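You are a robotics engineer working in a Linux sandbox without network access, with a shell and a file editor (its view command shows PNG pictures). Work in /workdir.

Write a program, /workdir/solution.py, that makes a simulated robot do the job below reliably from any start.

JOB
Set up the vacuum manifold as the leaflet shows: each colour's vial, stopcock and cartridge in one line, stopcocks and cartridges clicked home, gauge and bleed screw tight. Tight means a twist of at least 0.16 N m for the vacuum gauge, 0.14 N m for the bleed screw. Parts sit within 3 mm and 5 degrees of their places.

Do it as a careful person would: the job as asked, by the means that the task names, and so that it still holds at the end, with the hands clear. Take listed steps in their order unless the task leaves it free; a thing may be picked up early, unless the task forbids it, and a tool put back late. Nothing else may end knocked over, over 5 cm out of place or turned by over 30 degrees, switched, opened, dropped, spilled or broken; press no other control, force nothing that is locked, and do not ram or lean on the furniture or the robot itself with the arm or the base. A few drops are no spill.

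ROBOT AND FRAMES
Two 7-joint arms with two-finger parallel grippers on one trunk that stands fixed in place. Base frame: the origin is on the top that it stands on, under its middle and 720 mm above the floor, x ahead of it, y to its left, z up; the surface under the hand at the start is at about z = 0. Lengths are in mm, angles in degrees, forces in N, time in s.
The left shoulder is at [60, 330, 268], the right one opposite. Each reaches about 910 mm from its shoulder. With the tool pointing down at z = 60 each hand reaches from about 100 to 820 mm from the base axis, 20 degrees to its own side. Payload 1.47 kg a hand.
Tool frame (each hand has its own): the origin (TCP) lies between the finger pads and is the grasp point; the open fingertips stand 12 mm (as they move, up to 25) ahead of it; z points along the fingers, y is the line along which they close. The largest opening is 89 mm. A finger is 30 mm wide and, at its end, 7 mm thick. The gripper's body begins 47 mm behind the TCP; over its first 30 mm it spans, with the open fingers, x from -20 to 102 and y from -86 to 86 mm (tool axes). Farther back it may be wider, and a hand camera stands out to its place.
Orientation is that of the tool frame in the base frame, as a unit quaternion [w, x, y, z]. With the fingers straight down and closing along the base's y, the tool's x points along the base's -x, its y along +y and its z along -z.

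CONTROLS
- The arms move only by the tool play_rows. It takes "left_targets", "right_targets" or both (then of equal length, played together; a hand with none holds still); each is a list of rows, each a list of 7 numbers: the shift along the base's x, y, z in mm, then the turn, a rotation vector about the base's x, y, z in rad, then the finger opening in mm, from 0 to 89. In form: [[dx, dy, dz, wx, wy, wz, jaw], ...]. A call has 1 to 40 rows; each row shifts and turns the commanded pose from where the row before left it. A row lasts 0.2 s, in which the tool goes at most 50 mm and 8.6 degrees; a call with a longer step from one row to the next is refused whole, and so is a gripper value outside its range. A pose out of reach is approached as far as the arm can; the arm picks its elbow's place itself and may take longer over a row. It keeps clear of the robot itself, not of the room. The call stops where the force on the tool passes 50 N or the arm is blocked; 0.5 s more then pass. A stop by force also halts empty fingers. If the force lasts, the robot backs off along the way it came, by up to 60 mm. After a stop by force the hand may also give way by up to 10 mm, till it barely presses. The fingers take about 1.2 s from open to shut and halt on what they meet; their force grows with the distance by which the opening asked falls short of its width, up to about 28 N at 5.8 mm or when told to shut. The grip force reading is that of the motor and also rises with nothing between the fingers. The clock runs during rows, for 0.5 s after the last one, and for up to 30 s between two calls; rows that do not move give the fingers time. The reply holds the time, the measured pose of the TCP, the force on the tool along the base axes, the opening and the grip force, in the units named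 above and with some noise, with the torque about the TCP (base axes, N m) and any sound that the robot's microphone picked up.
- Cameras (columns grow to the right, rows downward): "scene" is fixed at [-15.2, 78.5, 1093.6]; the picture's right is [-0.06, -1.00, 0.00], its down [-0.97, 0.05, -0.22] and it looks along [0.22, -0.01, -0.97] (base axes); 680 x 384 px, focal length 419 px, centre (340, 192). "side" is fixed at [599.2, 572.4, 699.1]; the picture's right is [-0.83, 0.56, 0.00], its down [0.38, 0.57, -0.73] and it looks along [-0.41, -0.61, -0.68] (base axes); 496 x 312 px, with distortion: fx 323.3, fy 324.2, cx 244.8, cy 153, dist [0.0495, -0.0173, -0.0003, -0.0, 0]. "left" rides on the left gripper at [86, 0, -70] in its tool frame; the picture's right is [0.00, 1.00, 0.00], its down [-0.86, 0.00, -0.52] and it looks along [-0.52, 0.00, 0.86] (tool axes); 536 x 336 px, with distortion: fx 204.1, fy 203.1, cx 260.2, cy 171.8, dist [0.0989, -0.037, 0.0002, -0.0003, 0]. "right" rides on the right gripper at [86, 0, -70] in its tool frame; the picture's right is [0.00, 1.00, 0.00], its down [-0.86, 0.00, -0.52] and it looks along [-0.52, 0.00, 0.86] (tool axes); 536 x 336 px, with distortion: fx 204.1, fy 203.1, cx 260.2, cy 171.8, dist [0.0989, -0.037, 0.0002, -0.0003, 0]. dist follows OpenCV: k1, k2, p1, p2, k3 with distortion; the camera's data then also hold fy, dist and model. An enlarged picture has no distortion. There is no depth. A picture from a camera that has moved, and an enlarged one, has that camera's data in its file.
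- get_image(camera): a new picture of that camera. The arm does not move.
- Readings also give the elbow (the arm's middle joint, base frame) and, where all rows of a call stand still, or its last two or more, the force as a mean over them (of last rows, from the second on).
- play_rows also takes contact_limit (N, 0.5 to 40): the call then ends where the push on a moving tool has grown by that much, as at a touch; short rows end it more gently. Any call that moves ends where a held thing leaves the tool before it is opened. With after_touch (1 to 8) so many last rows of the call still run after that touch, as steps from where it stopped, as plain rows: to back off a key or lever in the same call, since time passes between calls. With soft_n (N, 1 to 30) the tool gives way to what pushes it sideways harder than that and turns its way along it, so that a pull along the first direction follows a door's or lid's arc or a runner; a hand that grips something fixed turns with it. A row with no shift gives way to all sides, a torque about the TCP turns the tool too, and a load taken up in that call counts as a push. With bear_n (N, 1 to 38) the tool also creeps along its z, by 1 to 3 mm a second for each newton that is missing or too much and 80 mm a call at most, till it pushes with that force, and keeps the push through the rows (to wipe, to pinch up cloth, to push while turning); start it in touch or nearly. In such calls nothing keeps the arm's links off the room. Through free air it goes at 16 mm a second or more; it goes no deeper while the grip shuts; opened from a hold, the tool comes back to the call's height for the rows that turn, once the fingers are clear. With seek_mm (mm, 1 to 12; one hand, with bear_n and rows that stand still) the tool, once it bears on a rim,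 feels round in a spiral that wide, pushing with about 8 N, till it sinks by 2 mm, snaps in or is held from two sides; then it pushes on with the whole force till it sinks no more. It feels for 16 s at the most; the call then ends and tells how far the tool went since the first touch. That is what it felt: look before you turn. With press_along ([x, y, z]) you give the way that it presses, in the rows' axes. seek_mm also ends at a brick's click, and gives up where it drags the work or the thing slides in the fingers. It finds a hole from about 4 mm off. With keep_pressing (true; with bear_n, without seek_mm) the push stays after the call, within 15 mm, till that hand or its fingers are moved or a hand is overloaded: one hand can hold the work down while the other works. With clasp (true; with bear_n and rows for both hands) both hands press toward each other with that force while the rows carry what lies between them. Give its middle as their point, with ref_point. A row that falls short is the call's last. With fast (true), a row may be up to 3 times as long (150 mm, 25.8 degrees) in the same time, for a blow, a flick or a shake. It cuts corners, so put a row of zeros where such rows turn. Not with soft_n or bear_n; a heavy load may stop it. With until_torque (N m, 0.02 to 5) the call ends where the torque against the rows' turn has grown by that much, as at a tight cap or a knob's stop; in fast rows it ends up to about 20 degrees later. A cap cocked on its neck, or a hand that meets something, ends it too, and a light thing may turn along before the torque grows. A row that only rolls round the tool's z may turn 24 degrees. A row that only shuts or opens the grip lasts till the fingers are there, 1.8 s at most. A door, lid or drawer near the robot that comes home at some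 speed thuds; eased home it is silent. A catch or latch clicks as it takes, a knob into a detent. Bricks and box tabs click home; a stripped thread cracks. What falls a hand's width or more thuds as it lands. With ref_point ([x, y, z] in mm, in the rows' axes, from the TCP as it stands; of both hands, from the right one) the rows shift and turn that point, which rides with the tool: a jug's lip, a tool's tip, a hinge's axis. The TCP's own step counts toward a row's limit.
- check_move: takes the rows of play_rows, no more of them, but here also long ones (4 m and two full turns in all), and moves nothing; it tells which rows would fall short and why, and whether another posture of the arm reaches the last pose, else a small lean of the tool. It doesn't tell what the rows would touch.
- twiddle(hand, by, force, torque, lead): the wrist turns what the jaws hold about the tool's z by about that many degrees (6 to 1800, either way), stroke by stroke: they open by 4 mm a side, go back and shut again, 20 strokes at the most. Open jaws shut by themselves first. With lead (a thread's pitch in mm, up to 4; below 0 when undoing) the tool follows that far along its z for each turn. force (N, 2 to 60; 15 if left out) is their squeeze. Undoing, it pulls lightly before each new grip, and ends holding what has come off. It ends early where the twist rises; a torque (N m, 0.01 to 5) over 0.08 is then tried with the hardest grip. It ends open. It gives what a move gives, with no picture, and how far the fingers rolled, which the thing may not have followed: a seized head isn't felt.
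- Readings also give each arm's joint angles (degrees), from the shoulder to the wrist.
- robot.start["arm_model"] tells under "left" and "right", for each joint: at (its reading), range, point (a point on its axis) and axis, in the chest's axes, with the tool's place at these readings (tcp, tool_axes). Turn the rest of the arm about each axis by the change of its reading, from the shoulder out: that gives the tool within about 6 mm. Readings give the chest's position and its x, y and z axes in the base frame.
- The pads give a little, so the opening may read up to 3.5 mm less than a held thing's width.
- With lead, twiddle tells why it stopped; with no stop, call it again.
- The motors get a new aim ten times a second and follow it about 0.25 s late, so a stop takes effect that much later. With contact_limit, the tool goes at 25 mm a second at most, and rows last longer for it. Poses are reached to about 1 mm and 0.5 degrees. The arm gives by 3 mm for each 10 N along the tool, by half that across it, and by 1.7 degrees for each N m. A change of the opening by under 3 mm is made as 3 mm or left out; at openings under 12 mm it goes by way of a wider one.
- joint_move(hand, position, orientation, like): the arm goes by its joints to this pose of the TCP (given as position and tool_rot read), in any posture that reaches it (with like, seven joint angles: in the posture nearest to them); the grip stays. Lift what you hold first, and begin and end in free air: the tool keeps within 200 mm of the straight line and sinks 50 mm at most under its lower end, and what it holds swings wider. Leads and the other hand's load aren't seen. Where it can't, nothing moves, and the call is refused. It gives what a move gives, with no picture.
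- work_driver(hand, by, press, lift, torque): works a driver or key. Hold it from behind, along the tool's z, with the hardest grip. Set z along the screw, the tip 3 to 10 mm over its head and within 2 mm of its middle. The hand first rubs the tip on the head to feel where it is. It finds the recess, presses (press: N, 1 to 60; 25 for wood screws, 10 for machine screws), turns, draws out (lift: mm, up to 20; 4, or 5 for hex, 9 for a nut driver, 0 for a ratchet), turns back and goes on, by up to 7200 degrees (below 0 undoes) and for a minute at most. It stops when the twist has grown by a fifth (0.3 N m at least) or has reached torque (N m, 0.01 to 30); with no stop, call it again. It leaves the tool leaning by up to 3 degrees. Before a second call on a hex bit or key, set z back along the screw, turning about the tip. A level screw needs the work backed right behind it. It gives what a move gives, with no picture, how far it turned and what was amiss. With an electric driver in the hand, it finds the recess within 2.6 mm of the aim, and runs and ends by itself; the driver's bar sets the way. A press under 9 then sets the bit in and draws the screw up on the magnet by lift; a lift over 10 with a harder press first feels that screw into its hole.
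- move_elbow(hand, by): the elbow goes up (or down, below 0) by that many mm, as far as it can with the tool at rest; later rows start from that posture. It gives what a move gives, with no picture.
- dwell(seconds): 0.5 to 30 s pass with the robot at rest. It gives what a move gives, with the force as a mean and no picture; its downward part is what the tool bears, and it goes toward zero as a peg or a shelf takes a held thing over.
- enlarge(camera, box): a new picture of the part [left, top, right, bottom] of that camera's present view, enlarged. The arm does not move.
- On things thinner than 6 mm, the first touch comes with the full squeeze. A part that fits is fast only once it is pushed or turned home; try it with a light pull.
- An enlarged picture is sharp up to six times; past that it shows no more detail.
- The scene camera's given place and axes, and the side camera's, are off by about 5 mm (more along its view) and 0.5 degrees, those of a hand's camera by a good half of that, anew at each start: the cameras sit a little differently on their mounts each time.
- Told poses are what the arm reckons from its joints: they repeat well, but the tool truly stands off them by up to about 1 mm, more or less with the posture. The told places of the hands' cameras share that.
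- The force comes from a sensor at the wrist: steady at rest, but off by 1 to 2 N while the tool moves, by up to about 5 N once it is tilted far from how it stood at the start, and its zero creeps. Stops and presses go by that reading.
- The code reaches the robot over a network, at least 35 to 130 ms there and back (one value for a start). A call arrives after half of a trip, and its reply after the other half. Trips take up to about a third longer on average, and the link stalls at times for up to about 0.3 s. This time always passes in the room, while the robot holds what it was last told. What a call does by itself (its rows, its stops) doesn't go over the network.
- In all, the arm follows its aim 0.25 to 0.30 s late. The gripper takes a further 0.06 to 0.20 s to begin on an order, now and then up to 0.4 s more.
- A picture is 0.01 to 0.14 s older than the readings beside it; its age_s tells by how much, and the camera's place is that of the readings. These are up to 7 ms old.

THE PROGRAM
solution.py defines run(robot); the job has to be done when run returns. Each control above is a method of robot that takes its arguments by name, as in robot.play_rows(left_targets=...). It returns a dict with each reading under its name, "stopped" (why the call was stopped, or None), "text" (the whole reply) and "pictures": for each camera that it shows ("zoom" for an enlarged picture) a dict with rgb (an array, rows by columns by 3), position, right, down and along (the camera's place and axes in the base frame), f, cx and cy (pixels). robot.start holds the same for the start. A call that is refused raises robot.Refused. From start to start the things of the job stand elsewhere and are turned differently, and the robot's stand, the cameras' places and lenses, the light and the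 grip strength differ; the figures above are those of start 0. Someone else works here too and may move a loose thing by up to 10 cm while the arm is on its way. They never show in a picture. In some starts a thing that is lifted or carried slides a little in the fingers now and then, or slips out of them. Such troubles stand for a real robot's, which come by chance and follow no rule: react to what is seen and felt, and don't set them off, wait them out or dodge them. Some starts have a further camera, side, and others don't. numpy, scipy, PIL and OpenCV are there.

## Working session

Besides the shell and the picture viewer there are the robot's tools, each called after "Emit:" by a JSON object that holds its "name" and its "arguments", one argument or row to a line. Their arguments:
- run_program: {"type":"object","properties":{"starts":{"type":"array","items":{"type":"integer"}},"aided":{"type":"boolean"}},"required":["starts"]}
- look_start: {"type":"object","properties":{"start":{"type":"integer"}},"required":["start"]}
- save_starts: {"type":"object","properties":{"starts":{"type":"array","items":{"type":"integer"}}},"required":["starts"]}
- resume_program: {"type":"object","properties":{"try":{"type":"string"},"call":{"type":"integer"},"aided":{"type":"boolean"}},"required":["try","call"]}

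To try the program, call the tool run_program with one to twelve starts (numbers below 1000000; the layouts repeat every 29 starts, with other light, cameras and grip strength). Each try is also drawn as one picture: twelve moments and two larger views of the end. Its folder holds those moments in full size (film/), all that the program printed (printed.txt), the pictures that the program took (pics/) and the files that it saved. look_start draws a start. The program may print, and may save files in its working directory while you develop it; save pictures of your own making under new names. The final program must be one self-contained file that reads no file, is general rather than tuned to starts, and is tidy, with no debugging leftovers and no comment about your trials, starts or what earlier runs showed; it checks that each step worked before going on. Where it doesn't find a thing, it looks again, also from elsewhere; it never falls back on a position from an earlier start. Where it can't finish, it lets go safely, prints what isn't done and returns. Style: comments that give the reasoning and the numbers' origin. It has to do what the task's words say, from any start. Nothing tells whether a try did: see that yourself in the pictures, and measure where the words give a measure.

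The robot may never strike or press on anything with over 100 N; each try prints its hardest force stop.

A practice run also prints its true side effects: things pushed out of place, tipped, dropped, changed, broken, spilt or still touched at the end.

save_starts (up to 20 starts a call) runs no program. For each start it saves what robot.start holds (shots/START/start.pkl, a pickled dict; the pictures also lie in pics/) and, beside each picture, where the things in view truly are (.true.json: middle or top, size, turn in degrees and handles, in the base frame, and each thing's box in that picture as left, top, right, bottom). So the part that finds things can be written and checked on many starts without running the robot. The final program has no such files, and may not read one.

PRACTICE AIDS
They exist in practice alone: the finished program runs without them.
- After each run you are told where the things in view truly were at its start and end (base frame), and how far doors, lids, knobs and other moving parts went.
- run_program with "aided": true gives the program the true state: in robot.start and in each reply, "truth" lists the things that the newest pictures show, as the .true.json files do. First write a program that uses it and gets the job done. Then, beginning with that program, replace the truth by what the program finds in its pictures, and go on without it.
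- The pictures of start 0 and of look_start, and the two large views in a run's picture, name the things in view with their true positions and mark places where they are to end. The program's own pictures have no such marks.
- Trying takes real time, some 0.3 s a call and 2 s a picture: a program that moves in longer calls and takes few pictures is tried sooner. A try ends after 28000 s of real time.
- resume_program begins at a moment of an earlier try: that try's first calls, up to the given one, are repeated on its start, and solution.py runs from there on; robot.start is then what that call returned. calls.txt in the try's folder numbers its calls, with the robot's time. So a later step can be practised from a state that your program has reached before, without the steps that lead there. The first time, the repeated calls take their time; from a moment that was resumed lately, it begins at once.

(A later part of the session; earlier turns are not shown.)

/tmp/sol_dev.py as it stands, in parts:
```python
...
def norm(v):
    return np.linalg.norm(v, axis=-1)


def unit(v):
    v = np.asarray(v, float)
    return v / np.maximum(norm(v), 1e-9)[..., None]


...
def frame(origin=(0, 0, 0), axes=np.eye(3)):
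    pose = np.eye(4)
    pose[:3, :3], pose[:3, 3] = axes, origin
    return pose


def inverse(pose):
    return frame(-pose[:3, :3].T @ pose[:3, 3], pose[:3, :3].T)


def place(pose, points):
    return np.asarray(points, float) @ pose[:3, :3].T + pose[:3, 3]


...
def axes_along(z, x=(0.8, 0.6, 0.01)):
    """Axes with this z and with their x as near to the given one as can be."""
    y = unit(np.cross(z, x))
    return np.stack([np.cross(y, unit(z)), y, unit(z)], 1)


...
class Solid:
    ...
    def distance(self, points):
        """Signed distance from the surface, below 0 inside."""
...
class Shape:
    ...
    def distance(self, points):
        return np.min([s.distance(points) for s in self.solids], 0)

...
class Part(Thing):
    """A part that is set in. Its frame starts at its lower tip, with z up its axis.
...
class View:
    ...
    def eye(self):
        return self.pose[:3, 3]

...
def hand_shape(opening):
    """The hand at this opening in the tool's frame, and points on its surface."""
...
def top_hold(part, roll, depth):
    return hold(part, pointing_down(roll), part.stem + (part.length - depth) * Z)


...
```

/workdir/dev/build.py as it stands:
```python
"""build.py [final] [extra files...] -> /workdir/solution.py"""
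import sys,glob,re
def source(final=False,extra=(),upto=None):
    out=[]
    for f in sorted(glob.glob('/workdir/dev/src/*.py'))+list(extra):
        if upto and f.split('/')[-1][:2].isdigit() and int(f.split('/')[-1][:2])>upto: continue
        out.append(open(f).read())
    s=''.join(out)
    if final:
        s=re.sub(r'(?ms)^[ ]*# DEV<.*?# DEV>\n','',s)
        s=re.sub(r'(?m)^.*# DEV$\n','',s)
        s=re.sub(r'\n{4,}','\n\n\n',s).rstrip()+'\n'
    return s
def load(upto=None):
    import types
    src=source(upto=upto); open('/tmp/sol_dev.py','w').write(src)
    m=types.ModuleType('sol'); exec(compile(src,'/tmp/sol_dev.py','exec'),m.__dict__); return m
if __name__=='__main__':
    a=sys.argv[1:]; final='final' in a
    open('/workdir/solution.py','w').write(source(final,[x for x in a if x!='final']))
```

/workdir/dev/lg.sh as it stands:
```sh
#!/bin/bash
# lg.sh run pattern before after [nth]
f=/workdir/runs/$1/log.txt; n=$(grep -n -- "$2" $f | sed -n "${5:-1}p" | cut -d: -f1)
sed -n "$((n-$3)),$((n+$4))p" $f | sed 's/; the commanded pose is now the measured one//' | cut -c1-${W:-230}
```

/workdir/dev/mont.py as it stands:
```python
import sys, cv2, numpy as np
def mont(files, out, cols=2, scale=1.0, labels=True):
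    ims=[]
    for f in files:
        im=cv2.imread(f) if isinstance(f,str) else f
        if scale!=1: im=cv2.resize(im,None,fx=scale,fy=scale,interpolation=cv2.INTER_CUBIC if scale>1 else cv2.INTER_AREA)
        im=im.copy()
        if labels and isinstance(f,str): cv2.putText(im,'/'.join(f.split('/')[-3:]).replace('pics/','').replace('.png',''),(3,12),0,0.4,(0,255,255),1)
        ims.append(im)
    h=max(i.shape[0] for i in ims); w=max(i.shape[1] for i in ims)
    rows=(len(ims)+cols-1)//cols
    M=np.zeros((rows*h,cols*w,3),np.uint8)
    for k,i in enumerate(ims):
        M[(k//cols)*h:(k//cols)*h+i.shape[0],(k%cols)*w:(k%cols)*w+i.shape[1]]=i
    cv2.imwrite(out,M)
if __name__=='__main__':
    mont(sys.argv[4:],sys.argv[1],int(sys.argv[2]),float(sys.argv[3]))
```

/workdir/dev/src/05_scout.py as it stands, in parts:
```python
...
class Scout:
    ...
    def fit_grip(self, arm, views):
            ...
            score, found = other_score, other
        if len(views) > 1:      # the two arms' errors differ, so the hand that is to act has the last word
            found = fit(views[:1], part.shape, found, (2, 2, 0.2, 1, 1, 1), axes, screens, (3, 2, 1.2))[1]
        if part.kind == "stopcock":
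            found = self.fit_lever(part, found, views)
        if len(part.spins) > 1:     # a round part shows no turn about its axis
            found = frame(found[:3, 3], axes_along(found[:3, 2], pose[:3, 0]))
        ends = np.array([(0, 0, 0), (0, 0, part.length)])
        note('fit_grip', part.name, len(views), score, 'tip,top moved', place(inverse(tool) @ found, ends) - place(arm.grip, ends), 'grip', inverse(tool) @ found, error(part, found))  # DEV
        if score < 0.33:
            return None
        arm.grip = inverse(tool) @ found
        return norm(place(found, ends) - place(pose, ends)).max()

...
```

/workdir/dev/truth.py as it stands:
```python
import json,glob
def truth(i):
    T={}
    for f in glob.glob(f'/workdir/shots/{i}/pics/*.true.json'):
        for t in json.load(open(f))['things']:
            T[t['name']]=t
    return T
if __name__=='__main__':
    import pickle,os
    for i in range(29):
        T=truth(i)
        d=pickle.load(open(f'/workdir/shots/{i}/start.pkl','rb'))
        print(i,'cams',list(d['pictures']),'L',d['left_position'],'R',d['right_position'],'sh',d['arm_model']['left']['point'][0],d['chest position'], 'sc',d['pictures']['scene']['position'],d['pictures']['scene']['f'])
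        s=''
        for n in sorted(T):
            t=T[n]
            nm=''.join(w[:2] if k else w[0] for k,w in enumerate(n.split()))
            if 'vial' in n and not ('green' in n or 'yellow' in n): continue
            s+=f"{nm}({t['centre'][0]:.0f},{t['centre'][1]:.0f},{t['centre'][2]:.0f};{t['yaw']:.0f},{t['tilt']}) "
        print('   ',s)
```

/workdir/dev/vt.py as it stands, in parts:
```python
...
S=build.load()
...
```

```bash
cd /workdir && cp -r dev/src dev/src_032 && ls -la --time-style=full-iso runs/032_start177 | grep -E "solution|log" && for r in 177 190 191; do grep -n -B9 "SETBACK the other hand can't get" runs/032_start$r/log.txt | grep -E "fit_grip .*tip|check_move|SETBACK" | sed 's/tip,top moved//' | cut -c1-220; done | head -30; grep -hE "^(PICK|PASS) green stopcock" runs/032_start191/log.txt | cut -c1-260
```

```text
-rw-r--r--   1 agent agent  100598 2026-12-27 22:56:06.539484809 +0000 log.txt
-rw-r--r--   1 agent agent  129881 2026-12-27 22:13:03.936837279 +0000 solution.py
472-fit_grip green stopcock 2 0.65  [[0.59, -0.01, -0.76], [0.56, -0.18, -0.49]] grip [[1.8, 2.5, 20.6] z[-0.996, -0.009, -0.093] x[-0.04, -0.87, 0.48]] pic #328 err [-0.7, -0.6, -1.1] tilt 43/42 yaw 112.0
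476-fit_grip green stopcock 3 0.59  [[0.32, -0.04, 0.37], [0.38, 0.01, -0.22]] grip [[2.1, 2.5, 20.9] z[-0.993, -0.007, -0.114] x[-0.04, -0.92, 0.38]] pic #331 err [-0.5, -1.0, -1.1] tilt 42/42 yaw 112.0
479:SETBACK the other hand can't get at the green stopcock
597-fit_grip yellow stopcock 2 0.6  [[0.16, 1.67, 0.42], [0.08, 1.2, -0.26]] grip [[0.6, -0.9, 22.4] z[0.991, -0.008, -0.137] x[0.06, 0.91, 0.4]] pic #423 err [-0.6, -1.4, 0.9] tilt 40/40 yaw -58.0
601-fit_grip yellow stopcock 3 0.63  [[-0.34, 0.19, 0.32], [-0.38, 0.31, 0.04]] grip [[0.3, -0.7, 22.7] z[0.989, -0.004, -0.147] x[0.06, 0.91, 0.4]] pic #426 err [-1.7, -1.3, 0.7] tilt 40/40 yaw -58.0
604:SETBACK the other hand can't get at the yellow stopcock
523-fit_grip red stopcock 2 0.59  [[0.48, -0.66, 0.92], [0.48, -0.96, 0.48]] grip [[0.4, -3.4, 20.6] z[1.0, -0.012, -0.018] x[0.0, 0.89, -0.45]] pic #381 err [0.9, 0.1, 0.7] tilt 44/45 yaw -75.0
524-   . right check_move ['right hand would fall short: row 1 (row 1: joint 7 at its end (1 is at the shoulder); short by 32.0 mm and 17.0 degrees; another posture of the arm reaches the last pose)']
527:SETBACK the other hand can't get at the red stopcock
537-fit_grip red stopcock 2 0.55  [[0.33, 0.24, 0.17], [0.29, 0.55, -0.95]] grip [[0.7, -3.1, 20.8] z[0.998, -0.001, -0.058] x[0.01, 0.98, 0.21]] pic #390 err [0.5, -0.8, 0.9] tilt 42/45 yaw -75.0
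540:SETBACK the other hand can't get at the red stopcock
757-fit_grip green stopcock 2 0.79  [[1.56, -0.07, -0.69], [1.53, 0.21, -0.95]] grip [[1.3, -2.7, 21.3] z[0.994, 0.008, -0.112] x[0.02, 0.96, 0.29]] pic #557 err [0.1, 0.4, 1.7] tilt 41/42 yaw 111.0
761-fit_grip green stopcock 3 0.74  [[-0.37, 0.29, 0.2], [-0.38, 0.32, 0.12]] grip [[0.9, -2.4, 21.5] z[0.993, 0.009, -0.115] x[0.02, 0.96, 0.28]] pic #560 err [0.4, 0.2, 1.3] tilt 41/42 yaw 111.0
764:SETBACK the other hand can't get at the green stopcock
802-fit_grip green stopcock 2 0.79  [[0.62, -0.4, -0.21], [0.57, 0.02, -0.6]] grip [[-0.4, -3.0, 21.4] z[0.993, 0.019, -0.119] x[0.02, 0.95, 0.3]] pic #589 err [-0.5, 1.0, 1.7] tilt 41/42 yaw 111.0
805:SETBACK the other hand can't get at the green stopcock
845-fit_grip green stopcock 2 0.81  [[0.89, 0.21, -0.57], [0.85, 0.46, -0.86]] grip [[0.8, -2.6, 21.4] z[0.993, 0.014, -0.114] x[0.02, 0.96, 0.26]] pic #620 err [0.3, 1.1, 2.2] tilt 41/42 yaw 110.0
848:SETBACK the other hand can't get at the green stopcock
886-fit_grip green stopcock 2 0.78  [[1.08, -0.2, -0.61], [1.05, 0.35, -0.79]] grip [[-0.1, -3.0, 21.3] z[0.994, 0.022, -0.109] x[0.01, 0.96, 0.27]] pic #649 err [0.0, 0.1, 1.1] tilt 42/42 yaw 109.0
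889:SETBACK the other hand can't get at the green stopcock
PICK green stopcock right lay aside cost 8.91 tool [[241.2, 121.7, 28.1] z[0.089, -0.054, -0.995] x[-0.85, 0.52, -0.1]] w 18.1 32.1 grip [[-33.4, -2.6, 25.3] z[0.995, 0.0, -0.105] x[0.04, 0.94, 0.34]] pic #516 err [-0.3, -0.7, -0.4] tilt 90/90 yaw -120.0
PICK green stopcock right pass cost 2.3 tool [[327.2, -229.9, 28.1] z[-0.07, 0.077, -0.995] x[0.67, -0.73, -0.1]] w 18.1 32.1 grip [[-0.0, -2.6, 21.8] z[0.995, -0.0, -0.105] x[0.04, 0.94, 0.34]] pic #541 err [0.4, 0.3, -0.4] tilt 90/90 yaw 44.0
PASS green stopcock right [[330.2, -24.7, 176.5] z[0.0, 0.67, -0.742] x[0.0, 0.74, 0.67]] cost 0.97 grip [[-0.0, 0.0, 45.5] z[0.0, 0.0, -1.0] x[0.97, 0.26, 0.0]]
PICK green stopcock right pass cost 2.3 tool [[329.6, -249.5, 28.1] z[-0.075, -0.073, -0.995] x[0.71, 0.69, -0.1]] w 18.1 32.1 grip [[0.0, -2.6, 21.8] z[0.995, 0.0, -0.105] x[0.04, 0.94, 0.34]] pic #574 err [0.1, 0.9, -0.4] tilt 90/90 yaw 136.0
PASS green stopcock right [[330.1, -123.8, 176.8] z[-0.0, 0.669, -0.743] x[-0.0, 0.74, 0.67]] cost 1.52 grip [[-0.0, 0.0, 47.5] z[0.0, 0.0, -1.0] x[0.97, 0.26, 0.0]]
PICK green stopcock right pass cost 2.3 tool [[328.9, -249.9, 28.1] z[-0.076, -0.072, -0.995] x[0.72, 0.68, -0.1]] w 18.1 32.1 grip [[-0.0, -2.6, 21.8] z[0.995, -0.0, -0.105] x[0.04, 0.94, 0.34]] pic #603 err [-0.5, 0.4, -0.4] tilt 90/90 yaw 135.0
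PASS green stopcock right [[330.4, -24.8, 246.4] z[-0.0, 0.67, -0.743] x[-0.0, 0.74, 0.67]] cost 1.32 grip [[-0.0, 0.0, 45.5] z[0.0, 0.0, -1.0] x[0.97, 0.26, 0.0]]
PICK green stopcock right pass cost 2.3 tool [[329.1, -250.2, 28.1] z[-0.075, -0.073, -0.995] x[0.71, 0.69, -0.1]] w 18.1 32.1 grip [[-0.0, -2.6, 21.8] z[0.995, -0.0, -0.105] x[0.04, 0.94, 0.34]] pic #634 err [-0.4, 0.2, -0.4] tilt 90/90 yaw 135.0
PASS green stopcock right [[400.3, -24.0, 177.1] z[-0.0, 0.67, -0.742] x[-0.0, 0.74, 0.67]] cost 1.62 grip [[-0.0, 0.0, 47.5] z[0.0, 0.0, -1.0] x[0.97, 0.26, 0.0]]
PICK green stopcock right pass cost 2.3 tool [[329.5, -249.6, 28.1] z[-0.076, -0.072, -0.995] x[0.72, 0.68, -0.1]] w 18.1 32.1 grip [[-0.0, -2.6, 21.8] z[0.995, -0.0, -0.105] x[0.04, 0.94, 0.34]] pic #663 err [0.1, 0.7, -0.4] tilt 90/90 yaw 135.0
PASS green stopcock right [[260.3, -25.3, 176.1] z[-0.0, 0.67, -0.742] x[-0.0, 0.74, 0.67]] cost 1.41 grip [[-0.0, 0.0, 45.5] z[0.0, 0.0, -1.0] x[0.97, 0.26, 0.0]]
```

```bash
cd /workdir && export W=210; echo == 185; dev/lg.sh 032_start185 "SETBACK" 8 1 | grep -v "^@"; echo == 188a; dev/lg.sh 032_start188 "SETBACK" 16 3 | grep -v "^@"; echo == 188b; dev/lg.sh 032_start188 "SETBACK" 8 0 2 | grep -v "^@"; echo == 191; dev/lg.sh 032_start191 "SETBACK the yellow" 14 3 | grep -v "^@"
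```

```text
== 185
PICK vacuum gauge right set in cost 5.71 tool [[190.6, -437.9, 28.3] z[0.027, 0.819, -0.574] x[-0.02, -0.57, -0.82]] w 39.8 53.8 grip [[-19.9, -0.0, 42.9] z[0.574, -0.0, -0.819] x[0.0, -1.0, 0.0]] pic #216 err 
   . 349.8 #217 r play_  [190.6, -535.6, 184.5] F [-0.8, 0.0, -0.8] gap 53.6 
   . 353.4 #218 r joint {'dq': 4.3} [189.1, -491.6, 65.1] F [-0.6, 0.6, -0.6] gap 53.6 
   . 354.4 #220 r play_  [188.6, -490.9, 65.7] F [-1.2, 0.3, -0.7] gap 53.6 
track vacuum gauge 0.68 [[194.4, -393.0, 20.0] z[-0.081, -0.997, -0.0] x[1.0, -0.08, -0.0]] moved 2.06 pic #221 err [1.0, -1.1, -0.0] tilt 90/90 yaw -2.0
   . 355.4 #222 r play_  [186.5, -484.1, 60.1] F [-1.1, 0.7, -0.9] gap 53.6 
   . 358.2 #223 r play_ {'contact_limit': 4} [189.6, -456.7, 40.7] F [-0.7, 0.3, 0.1] gap 53.6 ["stopped in row 11 (right hand): the force on the tool changed by as much as was asked; the commanded pose now lie
SETBACK the fingers met something on their way to the vacuum gauge
   . 360.1 #224 r play_  [189.6, -456.5, 124.7] F [-0.1, 0.1, -0.9] gap 53.6 
== 188a
  lever -0.58
   . 727.6 #355 r play_ {'bear_n': 22, 'soft_n': 7.333333333333333} [326.1, 32.2, 148.1] F [-3.1, -5.8, 20.9] gap 12.0 
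  firm stopcock [2.23, 1.55, -4.02]
   . 730.3 #356 r play_ {'bear_n': 22, 'soft_n': 7.333333333333333} [326.1, 32.4, 148.0] F [-3.8, -6.8, 23.0] gap 12.0 
  firm stopcock [2.23, 1.75, -4.12]
   . 731.1 #357 r play_  [325.8, 31.9, 148.2] F [0.6, -1.3, 11.5] gap 12.0 
   . 732.0 #358 r play_  [325.9, 31.6, 148.5] F [1.7, 0.9, 6.7] gap 12.0 
   . 732.8 #359 r play_  [325.9, 31.5, 148.8] F [0.6, 0.8, 5.8] gap 12.0 
track manifold lid 0.75 [[329.8, 8.9, 86.0] z[-0.0, -0.0, 1.0] x[0.0, -1.0, -0.0]] moved 0.34 pic #360 err [-0.2, -0.1, 0.0] tilt 0/0 yaw -90.0
   . 734.4 #361 r play_  [323.3, 29.9, 155.9] F [-0.5, -0.5, 0.4] gap 12.0 
track manifold lid 0.75 [[329.5, 8.4, 86.0] z[0.0, -0.0, 1.0] x[0.0, -1.0, -0.0]] moved 0.34 pic #362 err [0.5, -0.6, 0.0] tilt 0/0 yaw -90.0
  HOLDS [[329.8, 8.9, 86.0] z[-0.0, -0.0, 1.0] x[0.0, -1.0, -0.0]] [[329.5, 8.4, 86.0] z[0.0, -0.0, 1.0] x[0.0, -1.0, -0.0]]
SETBACK the yellow stopcock didn't go in
   . 735.4 #363 r play_  [323.5, 29.9, 155.7] F [-0.5, -0.6, 0.4] gap 12.0 
   . 736.5 #364 r play_  [324.5, 30.0, 183.3] F [-0.5, -0.5, 0.7] gap 12.0 
== 188b
   . 1018.7 #549 r play_  [458.4, -32.1, 155.5] F [0.0, 0.0, 1.1] gap 42.0 
   . 1020.1 #550 r joint {'dq': 2.2} [483.2, -73.8, 192.7] F [0.1, -0.1, 0.9] gap 42.0 
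   . 1022.4 #551 r joint {'dq': 1.3} [486.2, -76.8, 92.2] F [0.1, 0.3, 1.1] gap 42.0 
   . 1024.2 #553 r play_  [485.1, -75.5, 92.6] F [-0.1, 0.2, 1.2] gap 42.0 
track blue stopcock 0.84 [[481.7, -91.3, 6.5] z[-0.124, 0.992, -0.0] x[0.93, 0.12, -0.34]] moved 0.81 pic #554 err [-0.6, -0.9, -0.4] tilt 90/90 yaw -172.0
   . 1025.9 #555 r play_  [484.0, -77.1, 83.2] F [0.0, 0.1, 1.1] gap 42.0 
   . 1030.2 #556 r play_ {'contact_limit': 4} [478.6, -76.6, 31.0] F [0.1, 0.2, 1.0] gap 42.0 ["stopped in row 18 (right hand): the force on the tool changed by as much as was asked; the commanded pose now lies
SETBACK the fingers met something on their way to the blue stopcock
== 191
  firm cartridge [0.61, 6.02, 2.9]
   . 1337.2 #810 r play_ {'bear_n': 22, 'soft_n': 7.333333333333333} [324.1, 236.4, 213.9] F [-1.9, -0.9, 22.2] gap 20.0 
  firm cartridge [0.71, 6.12, 2.9]
   . 1338.0 #811 r play_  [323.9, 235.7, 213.7] F [-1.0, 0.3, 15.1] gap 20.0 
   . 1338.8 #812 r play_  [323.9, 234.8, 213.6] F [-0.3, 1.1, 11.4] gap 20.0 
   . 1339.7 #813 r play_  [323.9, 234.5, 213.6] F [0.3, 0.8, 8.1] gap 20.0 
track manifold lid 0.45 [[329.8, 211.3, 86.0] z[0.0, 0.0, 1.0] x[-0.0, -1.0, 0.0]] moved 0.14 pic #814 err [0.8, 0.3, 37.0] tilt 0/0 yaw -90.0
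   . 1341.4 #815 r play_  [323.4, 232.1, 216.7] F [-0.2, -0.4, -0.2] gap 20.0 
track manifold lid 0.47 [[329.7, 211.5, 86.0] z[0.0, 0.0, 1.0] x[-0.0, -1.0, 0.0]] moved 0.07 pic #816 err [0.7, 0.5, 37.0] tilt 0/0 yaw -90.0
  HOLDS [[329.8, 211.3, 86.0] z[0.0, 0.0, 1.0] x[-0.0, -1.0, 0.0]] [[329.7, 211.5, 86.0] z[0.0, 0.0, 1.0] x[-0.0, -1.0, 0.0]]
SETBACK the yellow cartridge didn't go in
   . 1342.5 #817 r play_  [323.5, 232.1, 216.7] F [-0.2, -0.7, -0.2] gap 20.0 
   . 1343.6 #818 r play_  [323.2, 232.4, 245.0] F [-0.2, -0.1, -0.5] gap 20.0 
```

```bash
cd /workdir && export W=260; echo == 184; dev/lg.sh 032_start184 "SETBACK" 7 0 | grep -v "^@" ; dev/lg.sh 032_start184 "SETBACK" 4 0 2 | grep -v "^@"; echo == 190;  W=200 dev/lg.sh 032_start190 "SETBACK" 7 0 | grep -v "^@"; for r in runs/032_*; do echo -n "$(grep -c REFUSED $r/log.txt)/$(grep -c DROPPED $r/log.txt)/$(grep -c SLID $r/log.txt)/$(grep -c '^ASIDE' $r/log.txt)/$(grep -c '^RAKE' $r/log.txt)/$(grep -c ' seek ' $r/log.txt) "; done; echo; grep -h twidd runs/032_start177/log.txt | cut -c1-420
```

```text
== 184
   . 277.0 #176 r joint {'dq': 3.5} [571.2, -103.9, 335.2] F [0.0, -0.1, 0.1] gap 30.0 
REFUSED right [29.0, 16.0, -6.0, 79.0, -0.0, 84.0, 70.0] [69.0, 27.0, 6.0, 93.0, -3.0, 60.0, 78.0] [226.38, 236.1, 153.1] [-0.0, -0.0, -1.0] other [51.0, -11.0, 13.0, 100.0, 2.0, 90.0, -26.0]
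   . right check_move ['right hand would fall short: row 8 (row 8: the arm would meet the other arm; short by 4.0 mm and 0.0 degrees; no clear posture reaches the last pose from here; it does with the tool turned by [15.0, -1.0, 0.0] degrees about the base axe
   . 279.1 #179 r joint {'dq': 1.0} [225.5, 236.7, 293.2] F [-0.8, -0.1, 0.1] gap 30.0 
REFUSED right [67.0, 24.0, 9.0, 75.0, -4.0, 82.0, 78.0] [69.0, 27.0, 6.0, 93.0, -3.0, 60.0, 78.0] [226.38, 236.1, 153.1] [-0.0, -0.0, -1.0] other [51.0, -11.0, 13.0, 100.0, 2.0, 90.0, -26.0]
   . right check_move ['right hand would fall short: row 3, 4, 5, 6, 7, 8 (row 3: the arm would meet the other arm; short by 18.0 mm and 0.0 degrees; no clear posture reaches the last pose from here; it does with the tool turned by [15.0, -1.0, 0.0] degrees ab
SETBACK the right arm has no clear way
   . 304.6 #193 r joint {'dq': 1.8} [495.6, 23.5, 225.1] F [-0.3, 0.1, -0.3] gap 30.0 
REFUSED right [38.0, 18.0, 2.0, 95.0, -2.0, 68.0, 53.0] [73.0, 27.0, 0.0, 93.0, -0.0, 60.0, 30.0] [226.53, 236.2, 153.1] [0.0, -0.0, -1.0] other [64.0, -10.0, 1.0, 100.0, -0.0, 91.0, -114.0]
   . 307.6 #196 r play_  [229.7, 234.6, 154.7] F [-0.2, 0.0, 0.1] gap 30.0 ['right hand out of reach, approached as far as the arm can: row 11 (row 11: the arm would meet the other arm; short by 4.0 mm and 1.0 degrees)']
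   . right check_move ['right hand would fall short: row 2 (row 2: the arm would meet the other arm; short by 41.0 mm and 0.0 degrees; another posture of the arm reaches the last pose)']
SETBACK the right arm can't reach all the way
== 190
   . 552.7 #273 l play_  [204.0, -112.4, 112.5] F [-0.7, 0.5, 0.2] gap 53.7 
track vacuum gauge 0.93 [[203.7, -111.8, 0.0] z[0.0, 0.0, 1.0] x[0.99, 0.1, -0.0]] moved 1.52 pic #274 err [-0.3, 1.2, -0.8] tilt 0/0 yaw -96.0
   . 553.6 #275 l play_  [203.9, -111.7, 103.2] F [-1.0, 0.2, 0.2] gap 53.7 
   . 557.8 #276 l play_ {'contact_limit': 4} [204.2, -112.2, 46.5] F [-0.5, 0.3, 0.2] gap 53.7 
   . 559.6 #277 l play_  [204.2, -112.2, 46.6] F [-0.6, 0.4, 0.1] gap 0.0 
   . 561.2 #278 l play_  [204.2, -112.2, 46.5] F [-0.6, 0.3, 0.2] gap 53.2 
SETBACK the fingers didn't get the vacuum gauge right
8/0/0/4/0/1 0/0/0/3/0/0 4/0/0/0/0/0 0/0/0/2/0/0 1/0/0/2/0/0 15/0/0/0/0/1 6/0/0/1/0/2 6/0/0/1/0/0 2/0/0/3/0/0 6/0/0/2/0/2 11/0/0/2/0/1 10/0/0/6/0/1 
   . 436.2 #243 l twidd {'by': 1200, 'force': 15, 'torque': 0.22, 'lead': 0.9} [325.0, 65.6, 149.5] F [0.4, -0.1, -0.8] gap 58.8 ['fingers rolled: 1071.0', 'strokes: 8', 'stopped: the twist at the wrist rose to the torque asked for']
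   . 557.4 #285 r twidd {'by': 1200, 'force': 15, 'torque': 0.2, 'lead': 0.9} [323.7, -145.6, 144.5] F [0.4, 0.3, 0.5] gap 37.7 ['fingers rolled: 1160.0', 'strokes: 7']
   . 641.2 #295 r twidd {'by': 1200, 'force': 15, 'torque': 0.2, 'lead': 0.9} [323.2, -145.8, 144.9] F [0.8, 0.3, 0.1] gap 36.4 ['fingers rolled: 982.0', 'strokes: 8', 'stopped: the twist at the wrist rose to the torque asked for']
```

```bash
cd /workdir && export W=235; dev/lg.sh 032_start188 "SETBACK" 42 32 | grep -vE "^@|joint|fit_at" | awk 'NR<=24 || NR>=38' | cut -c1-235; echo == 191; dev/lg.sh 032_start191 "SETBACK the yellow" 36 0 | grep -vE "^@|joint" | head -20
```

```text
SET yellow stopcock right [[324.5, 29.9, 151.6] z[-0.002, -0.0, -1.0] x[-0.97, -0.26, 0.0]] cost 0.37
   . 713.4 #341 r play_  [324.9, 30.7, 179.7] F [-0.3, -0.7, 0.6] gap 12.4 
track manifold lid 0.79 [[329.8, 8.6, 86.0] z[-0.0, -0.0, 1.0] x[0.0, -1.0, -0.0]] moved 0.55 pic #342 err [-0.2, -0.4, 0.0] tilt 0/0 yaw -90.0
fit_grip yellow stopcock 1 0.69 tip,top moved [[0.6, -0.63, 0.45], [0.51, -0.75, 0.45]] grip [[0.6, -0.6, 48.1] z[-0.001, -0.004, -1.0] x[0.97, 0.25, -0.0]] pic #343 err [-0.2, -0.4, -0.2] tilt 0/1 yaw -90.0
   . 714.5 #344 r play_  [324.3, 29.5, 178.2] F [-0.3, -0.4, 0.6] gap 12.4 
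   . 715.6 #345 r dwell {'seconds': 0.5} [324.3, 29.7, 178.4] F [-0.2, -0.5, 0.6] gap 12.4 
   . 717.9 #346 r play_ {'contact_limit': 4} [324.1, 30.6, 162.9] F [-0.4, -0.6, 0.7] gap 12.4 
   . 718.8 #347 r play_  [324.1, 30.5, 163.1] F [-0.3, -0.7, 0.9] gap 12.4 
   . 721.4 #348 r play_ {'bear_n': 5, 'soft_n': 2} [324.3, 31.3, 152.6] F [-1.9, -2.2, 5.4] gap 12.4 
  light stopcock [-0.02, 0.68, 0.52]
   . 722.2 #349 r play_  [324.1, 30.9, 152.7] F [-0.5, 0.1, 3.2] gap 12.4 
   . 723.1 #350 r play_  [324.2, 30.8, 152.7] F [-0.6, -0.6, 3.6] gap 12.4 
   . 723.9 #351 r play_  [324.1, 30.7, 152.7] F [-0.5, -0.3, 1.5] gap 12.4 
  lever -2.58
   . 724.9 #353 r play_  [324.1, 30.8, 152.8] F [-0.7, -0.6, 0.9] gap 12.4 
  lever -0.58
   . 727.6 #355 r play_ {'bear_n': 22, 'soft_n': 7.333333333333333} [326.1, 32.2, 148.1] F [-3.1, -5.8, 20.9] gap 12.0 
  firm stopcock [2.23, 1.55, -4.02]
   . 730.3 #356 r play_ {'bear_n': 22, 'soft_n': 7.333333333333333} [326.1, 32.4, 148.0] F [-3.8, -6.8, 23.0] gap 12.0 
  firm stopcock [2.23, 1.75, -4.12]
   . 731.1 #357 r play_  [325.8, 31.9, 148.2] F [0.6, -1.3, 11.5] gap 12.0 
   . 732.0 #358 r play_  [325.9, 31.6, 148.5] F [1.7, 0.9, 6.7] gap 12.0 
   . 732.8 #359 r play_  [325.9, 31.5, 148.8] F [0.6, 0.8, 5.8] gap 12.0 
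track manifold lid 0.75 [[329.8, 8.9, 86.0] z[-0.0, -0.0, 1.0] x[0.0, -1.0, -0.0]] moved 0.34 pic #360 err [-0.2, -0.1, 0.0] tilt 0/0 yaw -90.0
   . 743.9 #373 r play_  [322.7, 29.0, 162.4] F [-0.5, -0.6, 0.7] gap 12.0 
   . 746.5 #374 r play_ {'bear_n': 5, 'soft_n': 2} [323.0, 29.9, 153.8] F [1.0, -1.4, 4.6] gap 12.0 
  light stopcock [0.88, 0.06, 2.74]
   . 747.3 #375 r play_  [323.0, 29.7, 153.8] F [0.7, 1.7, 3.2] gap 12.0 
   . 748.2 #376 r play_  [323.0, 29.7, 153.8] F [0.6, 1.9, 3.2] gap 12.0 
   . 749.0 #377 r play_  [323.0, 29.6, 153.8] F [0.7, 1.7, 3.0] gap 12.0 
  lever -0.46
   . 751.8 #379 r play_ {'bear_n': 22, 'soft_n': 7.333333333333333} [324.2, 30.7, 147.6] F [-3.7, -5.9, 21.3] gap 12.0 ['heard: snap']
  firm stopcock [2.13, 1.12, -3.36]
   . 752.6 #380 r play_  [324.0, 30.4, 147.6] F [0.2, 0.2, 10.1] gap 12.0 
   . 753.5 #381 r play_  [324.0, 30.4, 147.6] F [1.3, 1.4, 7.7] gap 12.0 
   . 754.3 #382 r play_  [324.0, 30.4, 147.6] F [1.9, 1.3, 4.5] gap 12.0 
   . 756.3 #383 r play_  [324.0, 30.4, 147.5] F [-0.6, -0.5, 0.8] gap 26.4 
   . 757.4 #384 r play_  [322.3, 29.7, 173.7] F [-0.4, -0.6, 0.7] gap 26.4 
HOME yellow stopcock pic #385 err [0.1, -0.4, 0.2] tilt 0/0 yaw -91.0
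== 191
SET yellow cartridge right [[323.3, 232.1, 207.8] z[0.0, 0.002, -1.0] x[0.0, 1.0, 0.0]] cost 0.0
   . 1306.7 #800 r play_  [323.7, 232.0, 234.3] F [-0.2, -0.3, -0.1] gap 20.0 
track manifold lid 0.55 [[329.7, 211.4, 86.0] z[0.0, 0.0, 1.0] x[-0.0, -1.0, 0.0]] moved 0.8 pic #801 err [0.7, 0.4, 37.0] tilt 0/0 yaw -90.0
fit_grip yellow cartridge 1 0.62 tip,top moved [[-5.2, -0.71, 3.08], [-0.28, -0.5, 3.25]] grip [[-5.8, -0.7, 85.8] z[0.069, 0.003, -0.998] x[-0.0, -1.0, -0.0]] pic #802 err [0.0, -2.4, -0.9] tilt 4/1 yaw -104.0
   . 1308.5 #803 r play_  [323.6, 231.8, 237.5] F [-0.4, -0.5, -0.1] gap 20.0 
   . 1309.6 #804 r dwell {'seconds': 0.5} [323.8, 231.9, 237.8] F [-0.2, -0.4, -0.2] gap 20.0 
   . 1311.8 #805 r play_ {'contact_limit': 4} [324.4, 232.4, 222.1] F [-0.2, -0.2, -0.2] gap 20.0 
   . 1312.6 #806 r play_  [323.8, 231.8, 222.1] F [-0.4, -0.1, -0.2] gap 20.0 
   . 1315.2 #807 r play_ {'bear_n': 12, 'soft_n': 4.0} [324.2, 233.5, 216.4] F [-1.6, -2.0, 12.5] gap 20.0 
  light cartridge [0.23, 2.61, 5.39]
   . 1332.0 #808 r play_ {'bear_n': 9, 'seek_mm': 4} [322.7, 234.3, 213.9] F [-1.5, 1.0, 8.1] gap 20.0 ['the right tool went since the first touch: [-1.7, 0.9, -2.5]']
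  seek cartridge [-1.22, 3.3, 2.89]
   . 1334.6 #809 r play_ {'bear_n': 22, 'soft_n': 7.333333333333333} [324.0, 236.3, 213.9] F [-2.2, -1.3, 22.1] gap 20.0 
  firm cartridge [0.61, 6.02, 2.9]
   . 1337.2 #810 r play_ {'bear_n': 22, 'soft_n': 7.333333333333333} [324.1, 236.4, 213.9] F [-1.9, -0.9, 22.2] gap 20.0 
  firm cartridge [0.71, 6.12, 2.9]
   . 1338.0 #811 r play_  [323.9, 235.7, 213.7] F [-1.0, 0.3, 15.1] gap 20.0 
   . 1338.8 #812 r play_  [323.9, 234.8, 213.6] F [-0.3, 1.1, 11.4] gap 20.0 
   . 1339.7 #813 r play_  [323.9, 234.5, 213.6] F [0.3, 0.8, 8.1] gap 20.0 
track manifold lid 0.45 [[329.8, 211.3, 86.0] z[0.0, 0.0, 1.0] x[-0.0, -1.0, 0.0]] moved 0.14 pic #814 err [0.8, 0.3, 37.0] tilt 0/0 yaw -90.0
```

```bash
cd /workdir && cat > /tmp/t1.py <<'EOF'
import sys
sys.path.insert(0,'/workdir/dev')
from vt import S
import numpy as np, itertools
from numpy import sin,cos,radians
X,Y,Z=np.eye(3)
def gaps(rel,wg,wt,mid):
    shape,points=S.hand_shape(wt+14); out=[]
    for other,skin in (S.hand_shape(wg),S.hand_shape(wg+14)):
        p=S.place(rel,points); out.append((other.distance(p),S.norm(p-mid)))
        out.append((shape.distance(S.place(S.inverse(rel),skin)),S.norm(skin-mid)))
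    g,l=map(np.concatenate,zip(*out)); return g.min(),(g-0.05*l).min()
part=S.Part('stopcock','red')
for side in (1,-1):
  for pitch in (-20,-12,-6,0,6,12,20):
    z=np.array([side*cos(radians(pitch)),0,sin(radians(pitch))]); lever=S.unit(0.94*Y+0.34*S.unit(Z-z*z[2]))
    grip=S.frame((0,-2.6,20.2-15*abs(sin(radians(pitch)))*0),S.axes_along(z,lever))
    res=[]
    for roll in (180,165,195):
        for depth in (10,8,6):
            held=S.top_hold(part,roll,depth); g=gaps(grip@S.inverse(held.grip),18,held.width,S.place(grip,20*Z))
            res.append('%4.1f/%4.1f'%g)
        res.append('|')
    print(side,'%3d'%pitch,*res)
EOF
timeout 100 python /tmp/t1.py; W=170 dev/lg.sh 032_start188 "SETBACK" 0 9 2 | grep -E "locate|PICK"; W=250 dev/lg.sh 032_start185 "SETBACK" 0 12 | grep -E "locate|PICK"
```

```text
1 -20 -16.5/-21.9 -17.8/-23.3 -17.8/-23.4 | -17.6/-22.9 -18.4/-24.0 -20.1/-25.8 | -17.6/-23.6 -15.7/-21.8 -15.2/-20.8 |
1 -12 -12.0/-17.7 -12.0/-17.7 -12.0/-17.5 | -16.0/-21.4 -16.4/-21.9 -16.8/-22.4 | -8.6/-14.0 -9.0/-14.5 -9.4/-15.0 |
1  -6 -5.3/-11.0 -4.7/-10.2 -4.9/-10.5 | -6.3/-12.0 -6.3/-11.8 -6.5/-12.1 |  0.3/-4.0  1.7/-4.0  1.7/-4.0 |
1   0  2.2/ 0.6  4.2/ 0.7  6.2/ 0.6 |  2.2/-1.0  4.2/-0.9  4.6/-1.0 |  2.2/ 1.1  4.2/ 3.1  6.2/ 5.1 |
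1   6  3.4/ 2.3  5.4/ 4.3  7.4/ 6.3 |  3.4/ 2.4  5.4/ 4.4  7.4/ 6.4 |  2.8/ 1.7  4.8/ 3.7  6.8/ 5.7 |
1  12  4.4/ 3.4  6.3/ 5.3  8.3/ 7.3 |  4.8/ 3.8  6.8/ 5.8  8.8/ 7.8 |  2.6/ 1.6  4.6/ 3.6  6.6/ 5.5 |
1  20  4.7/ 3.7  6.6/ 5.6  8.4/ 7.4 |  6.3/ 5.2  8.1/ 7.1 10.0/ 9.0 |  2.9/ 1.9  4.8/ 3.8  6.7/ 5.7 |
-1 -20 -3.5/-4.8 -3.1/-4.1 -1.7/-2.8 | -3.2/-4.3 -1.3/-2.4 -0.6/-1.6 | -4.5/-5.8 -3.6/-4.9 -1.7/-3.0 |
-1 -12 -2.1/-3.1 -0.7/-1.9  0.6/-0.6 | -0.9/-1.9  0.2/-0.8  2.2/ 1.2 | -2.7/-4.0 -0.8/-2.0  1.2/-0.1 |
-1  -6 -0.5/-1.7  1.5/ 0.3  3.5/ 2.2 |  0.3/-0.7  2.3/ 1.3  4.3/ 3.3 | -0.2/-1.5  1.8/ 0.5  3.8/ 2.5 |
-1   0  2.2/ 0.9  4.2/ 2.9  6.2/ 4.9 |  2.2/ 1.1  4.2/ 3.1  6.2/ 5.1 |  2.2/ 0.9  4.2/ 2.9  6.2/ 4.9 |
-1   6  3.4/ 2.3  5.4/ 4.3  7.4/ 6.3 |  2.8/ 1.7  4.8/ 3.7  6.8/ 5.7 |  3.4/ 2.4  5.4/ 4.4  7.4/ 6.4 |
-1  12  4.4/ 3.4  6.3/ 5.3  8.3/ 7.3 |  2.6/ 1.6  4.6/ 3.6  6.6/ 5.5 |  4.8/ 3.8  6.8/ 5.8  8.8/ 7.8 |
-1  20  4.7/ 3.7  6.6/ 5.6  8.4/ 7.4 |  2.9/ 1.9  4.8/ 3.8  6.7/ 5.7 |  6.3/ 5.2  8.1/ 7.1 10.0/ 9.0 |
@146 locate
locate blue stopcock 0.75 [[482.1, -91.2, 6.5] z[-0.129, 0.992, -0.0] x[0.93, 0.12, -0.34]] rivals [0.16] pic #561 err [-0.3, -0.8, -0.4] tilt 90/90 yaw -172.0
PICK blue stopcock left lay aside cost 11.54 tool [[478.6, -77.3, 27.9] z[-0.104, -0.014, -0.995] x[-0.99, -0.13, 0.1]] w 27.6 41.6 grip [[-4.0, -14.2, 21.1] z[0.0, 1.0, 
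@53 locate
locate vacuum gauge 0.62 [[192.3, -391.6, 20.0] z[-0.03, -1.0, 0.0] x[1.0, -0.03, -0.0]] rivals [0.42] pic #229 err [-0.3, 0.2, -0.0] tilt 90/90 yaw -2.0
@53 locate took 5.1
```

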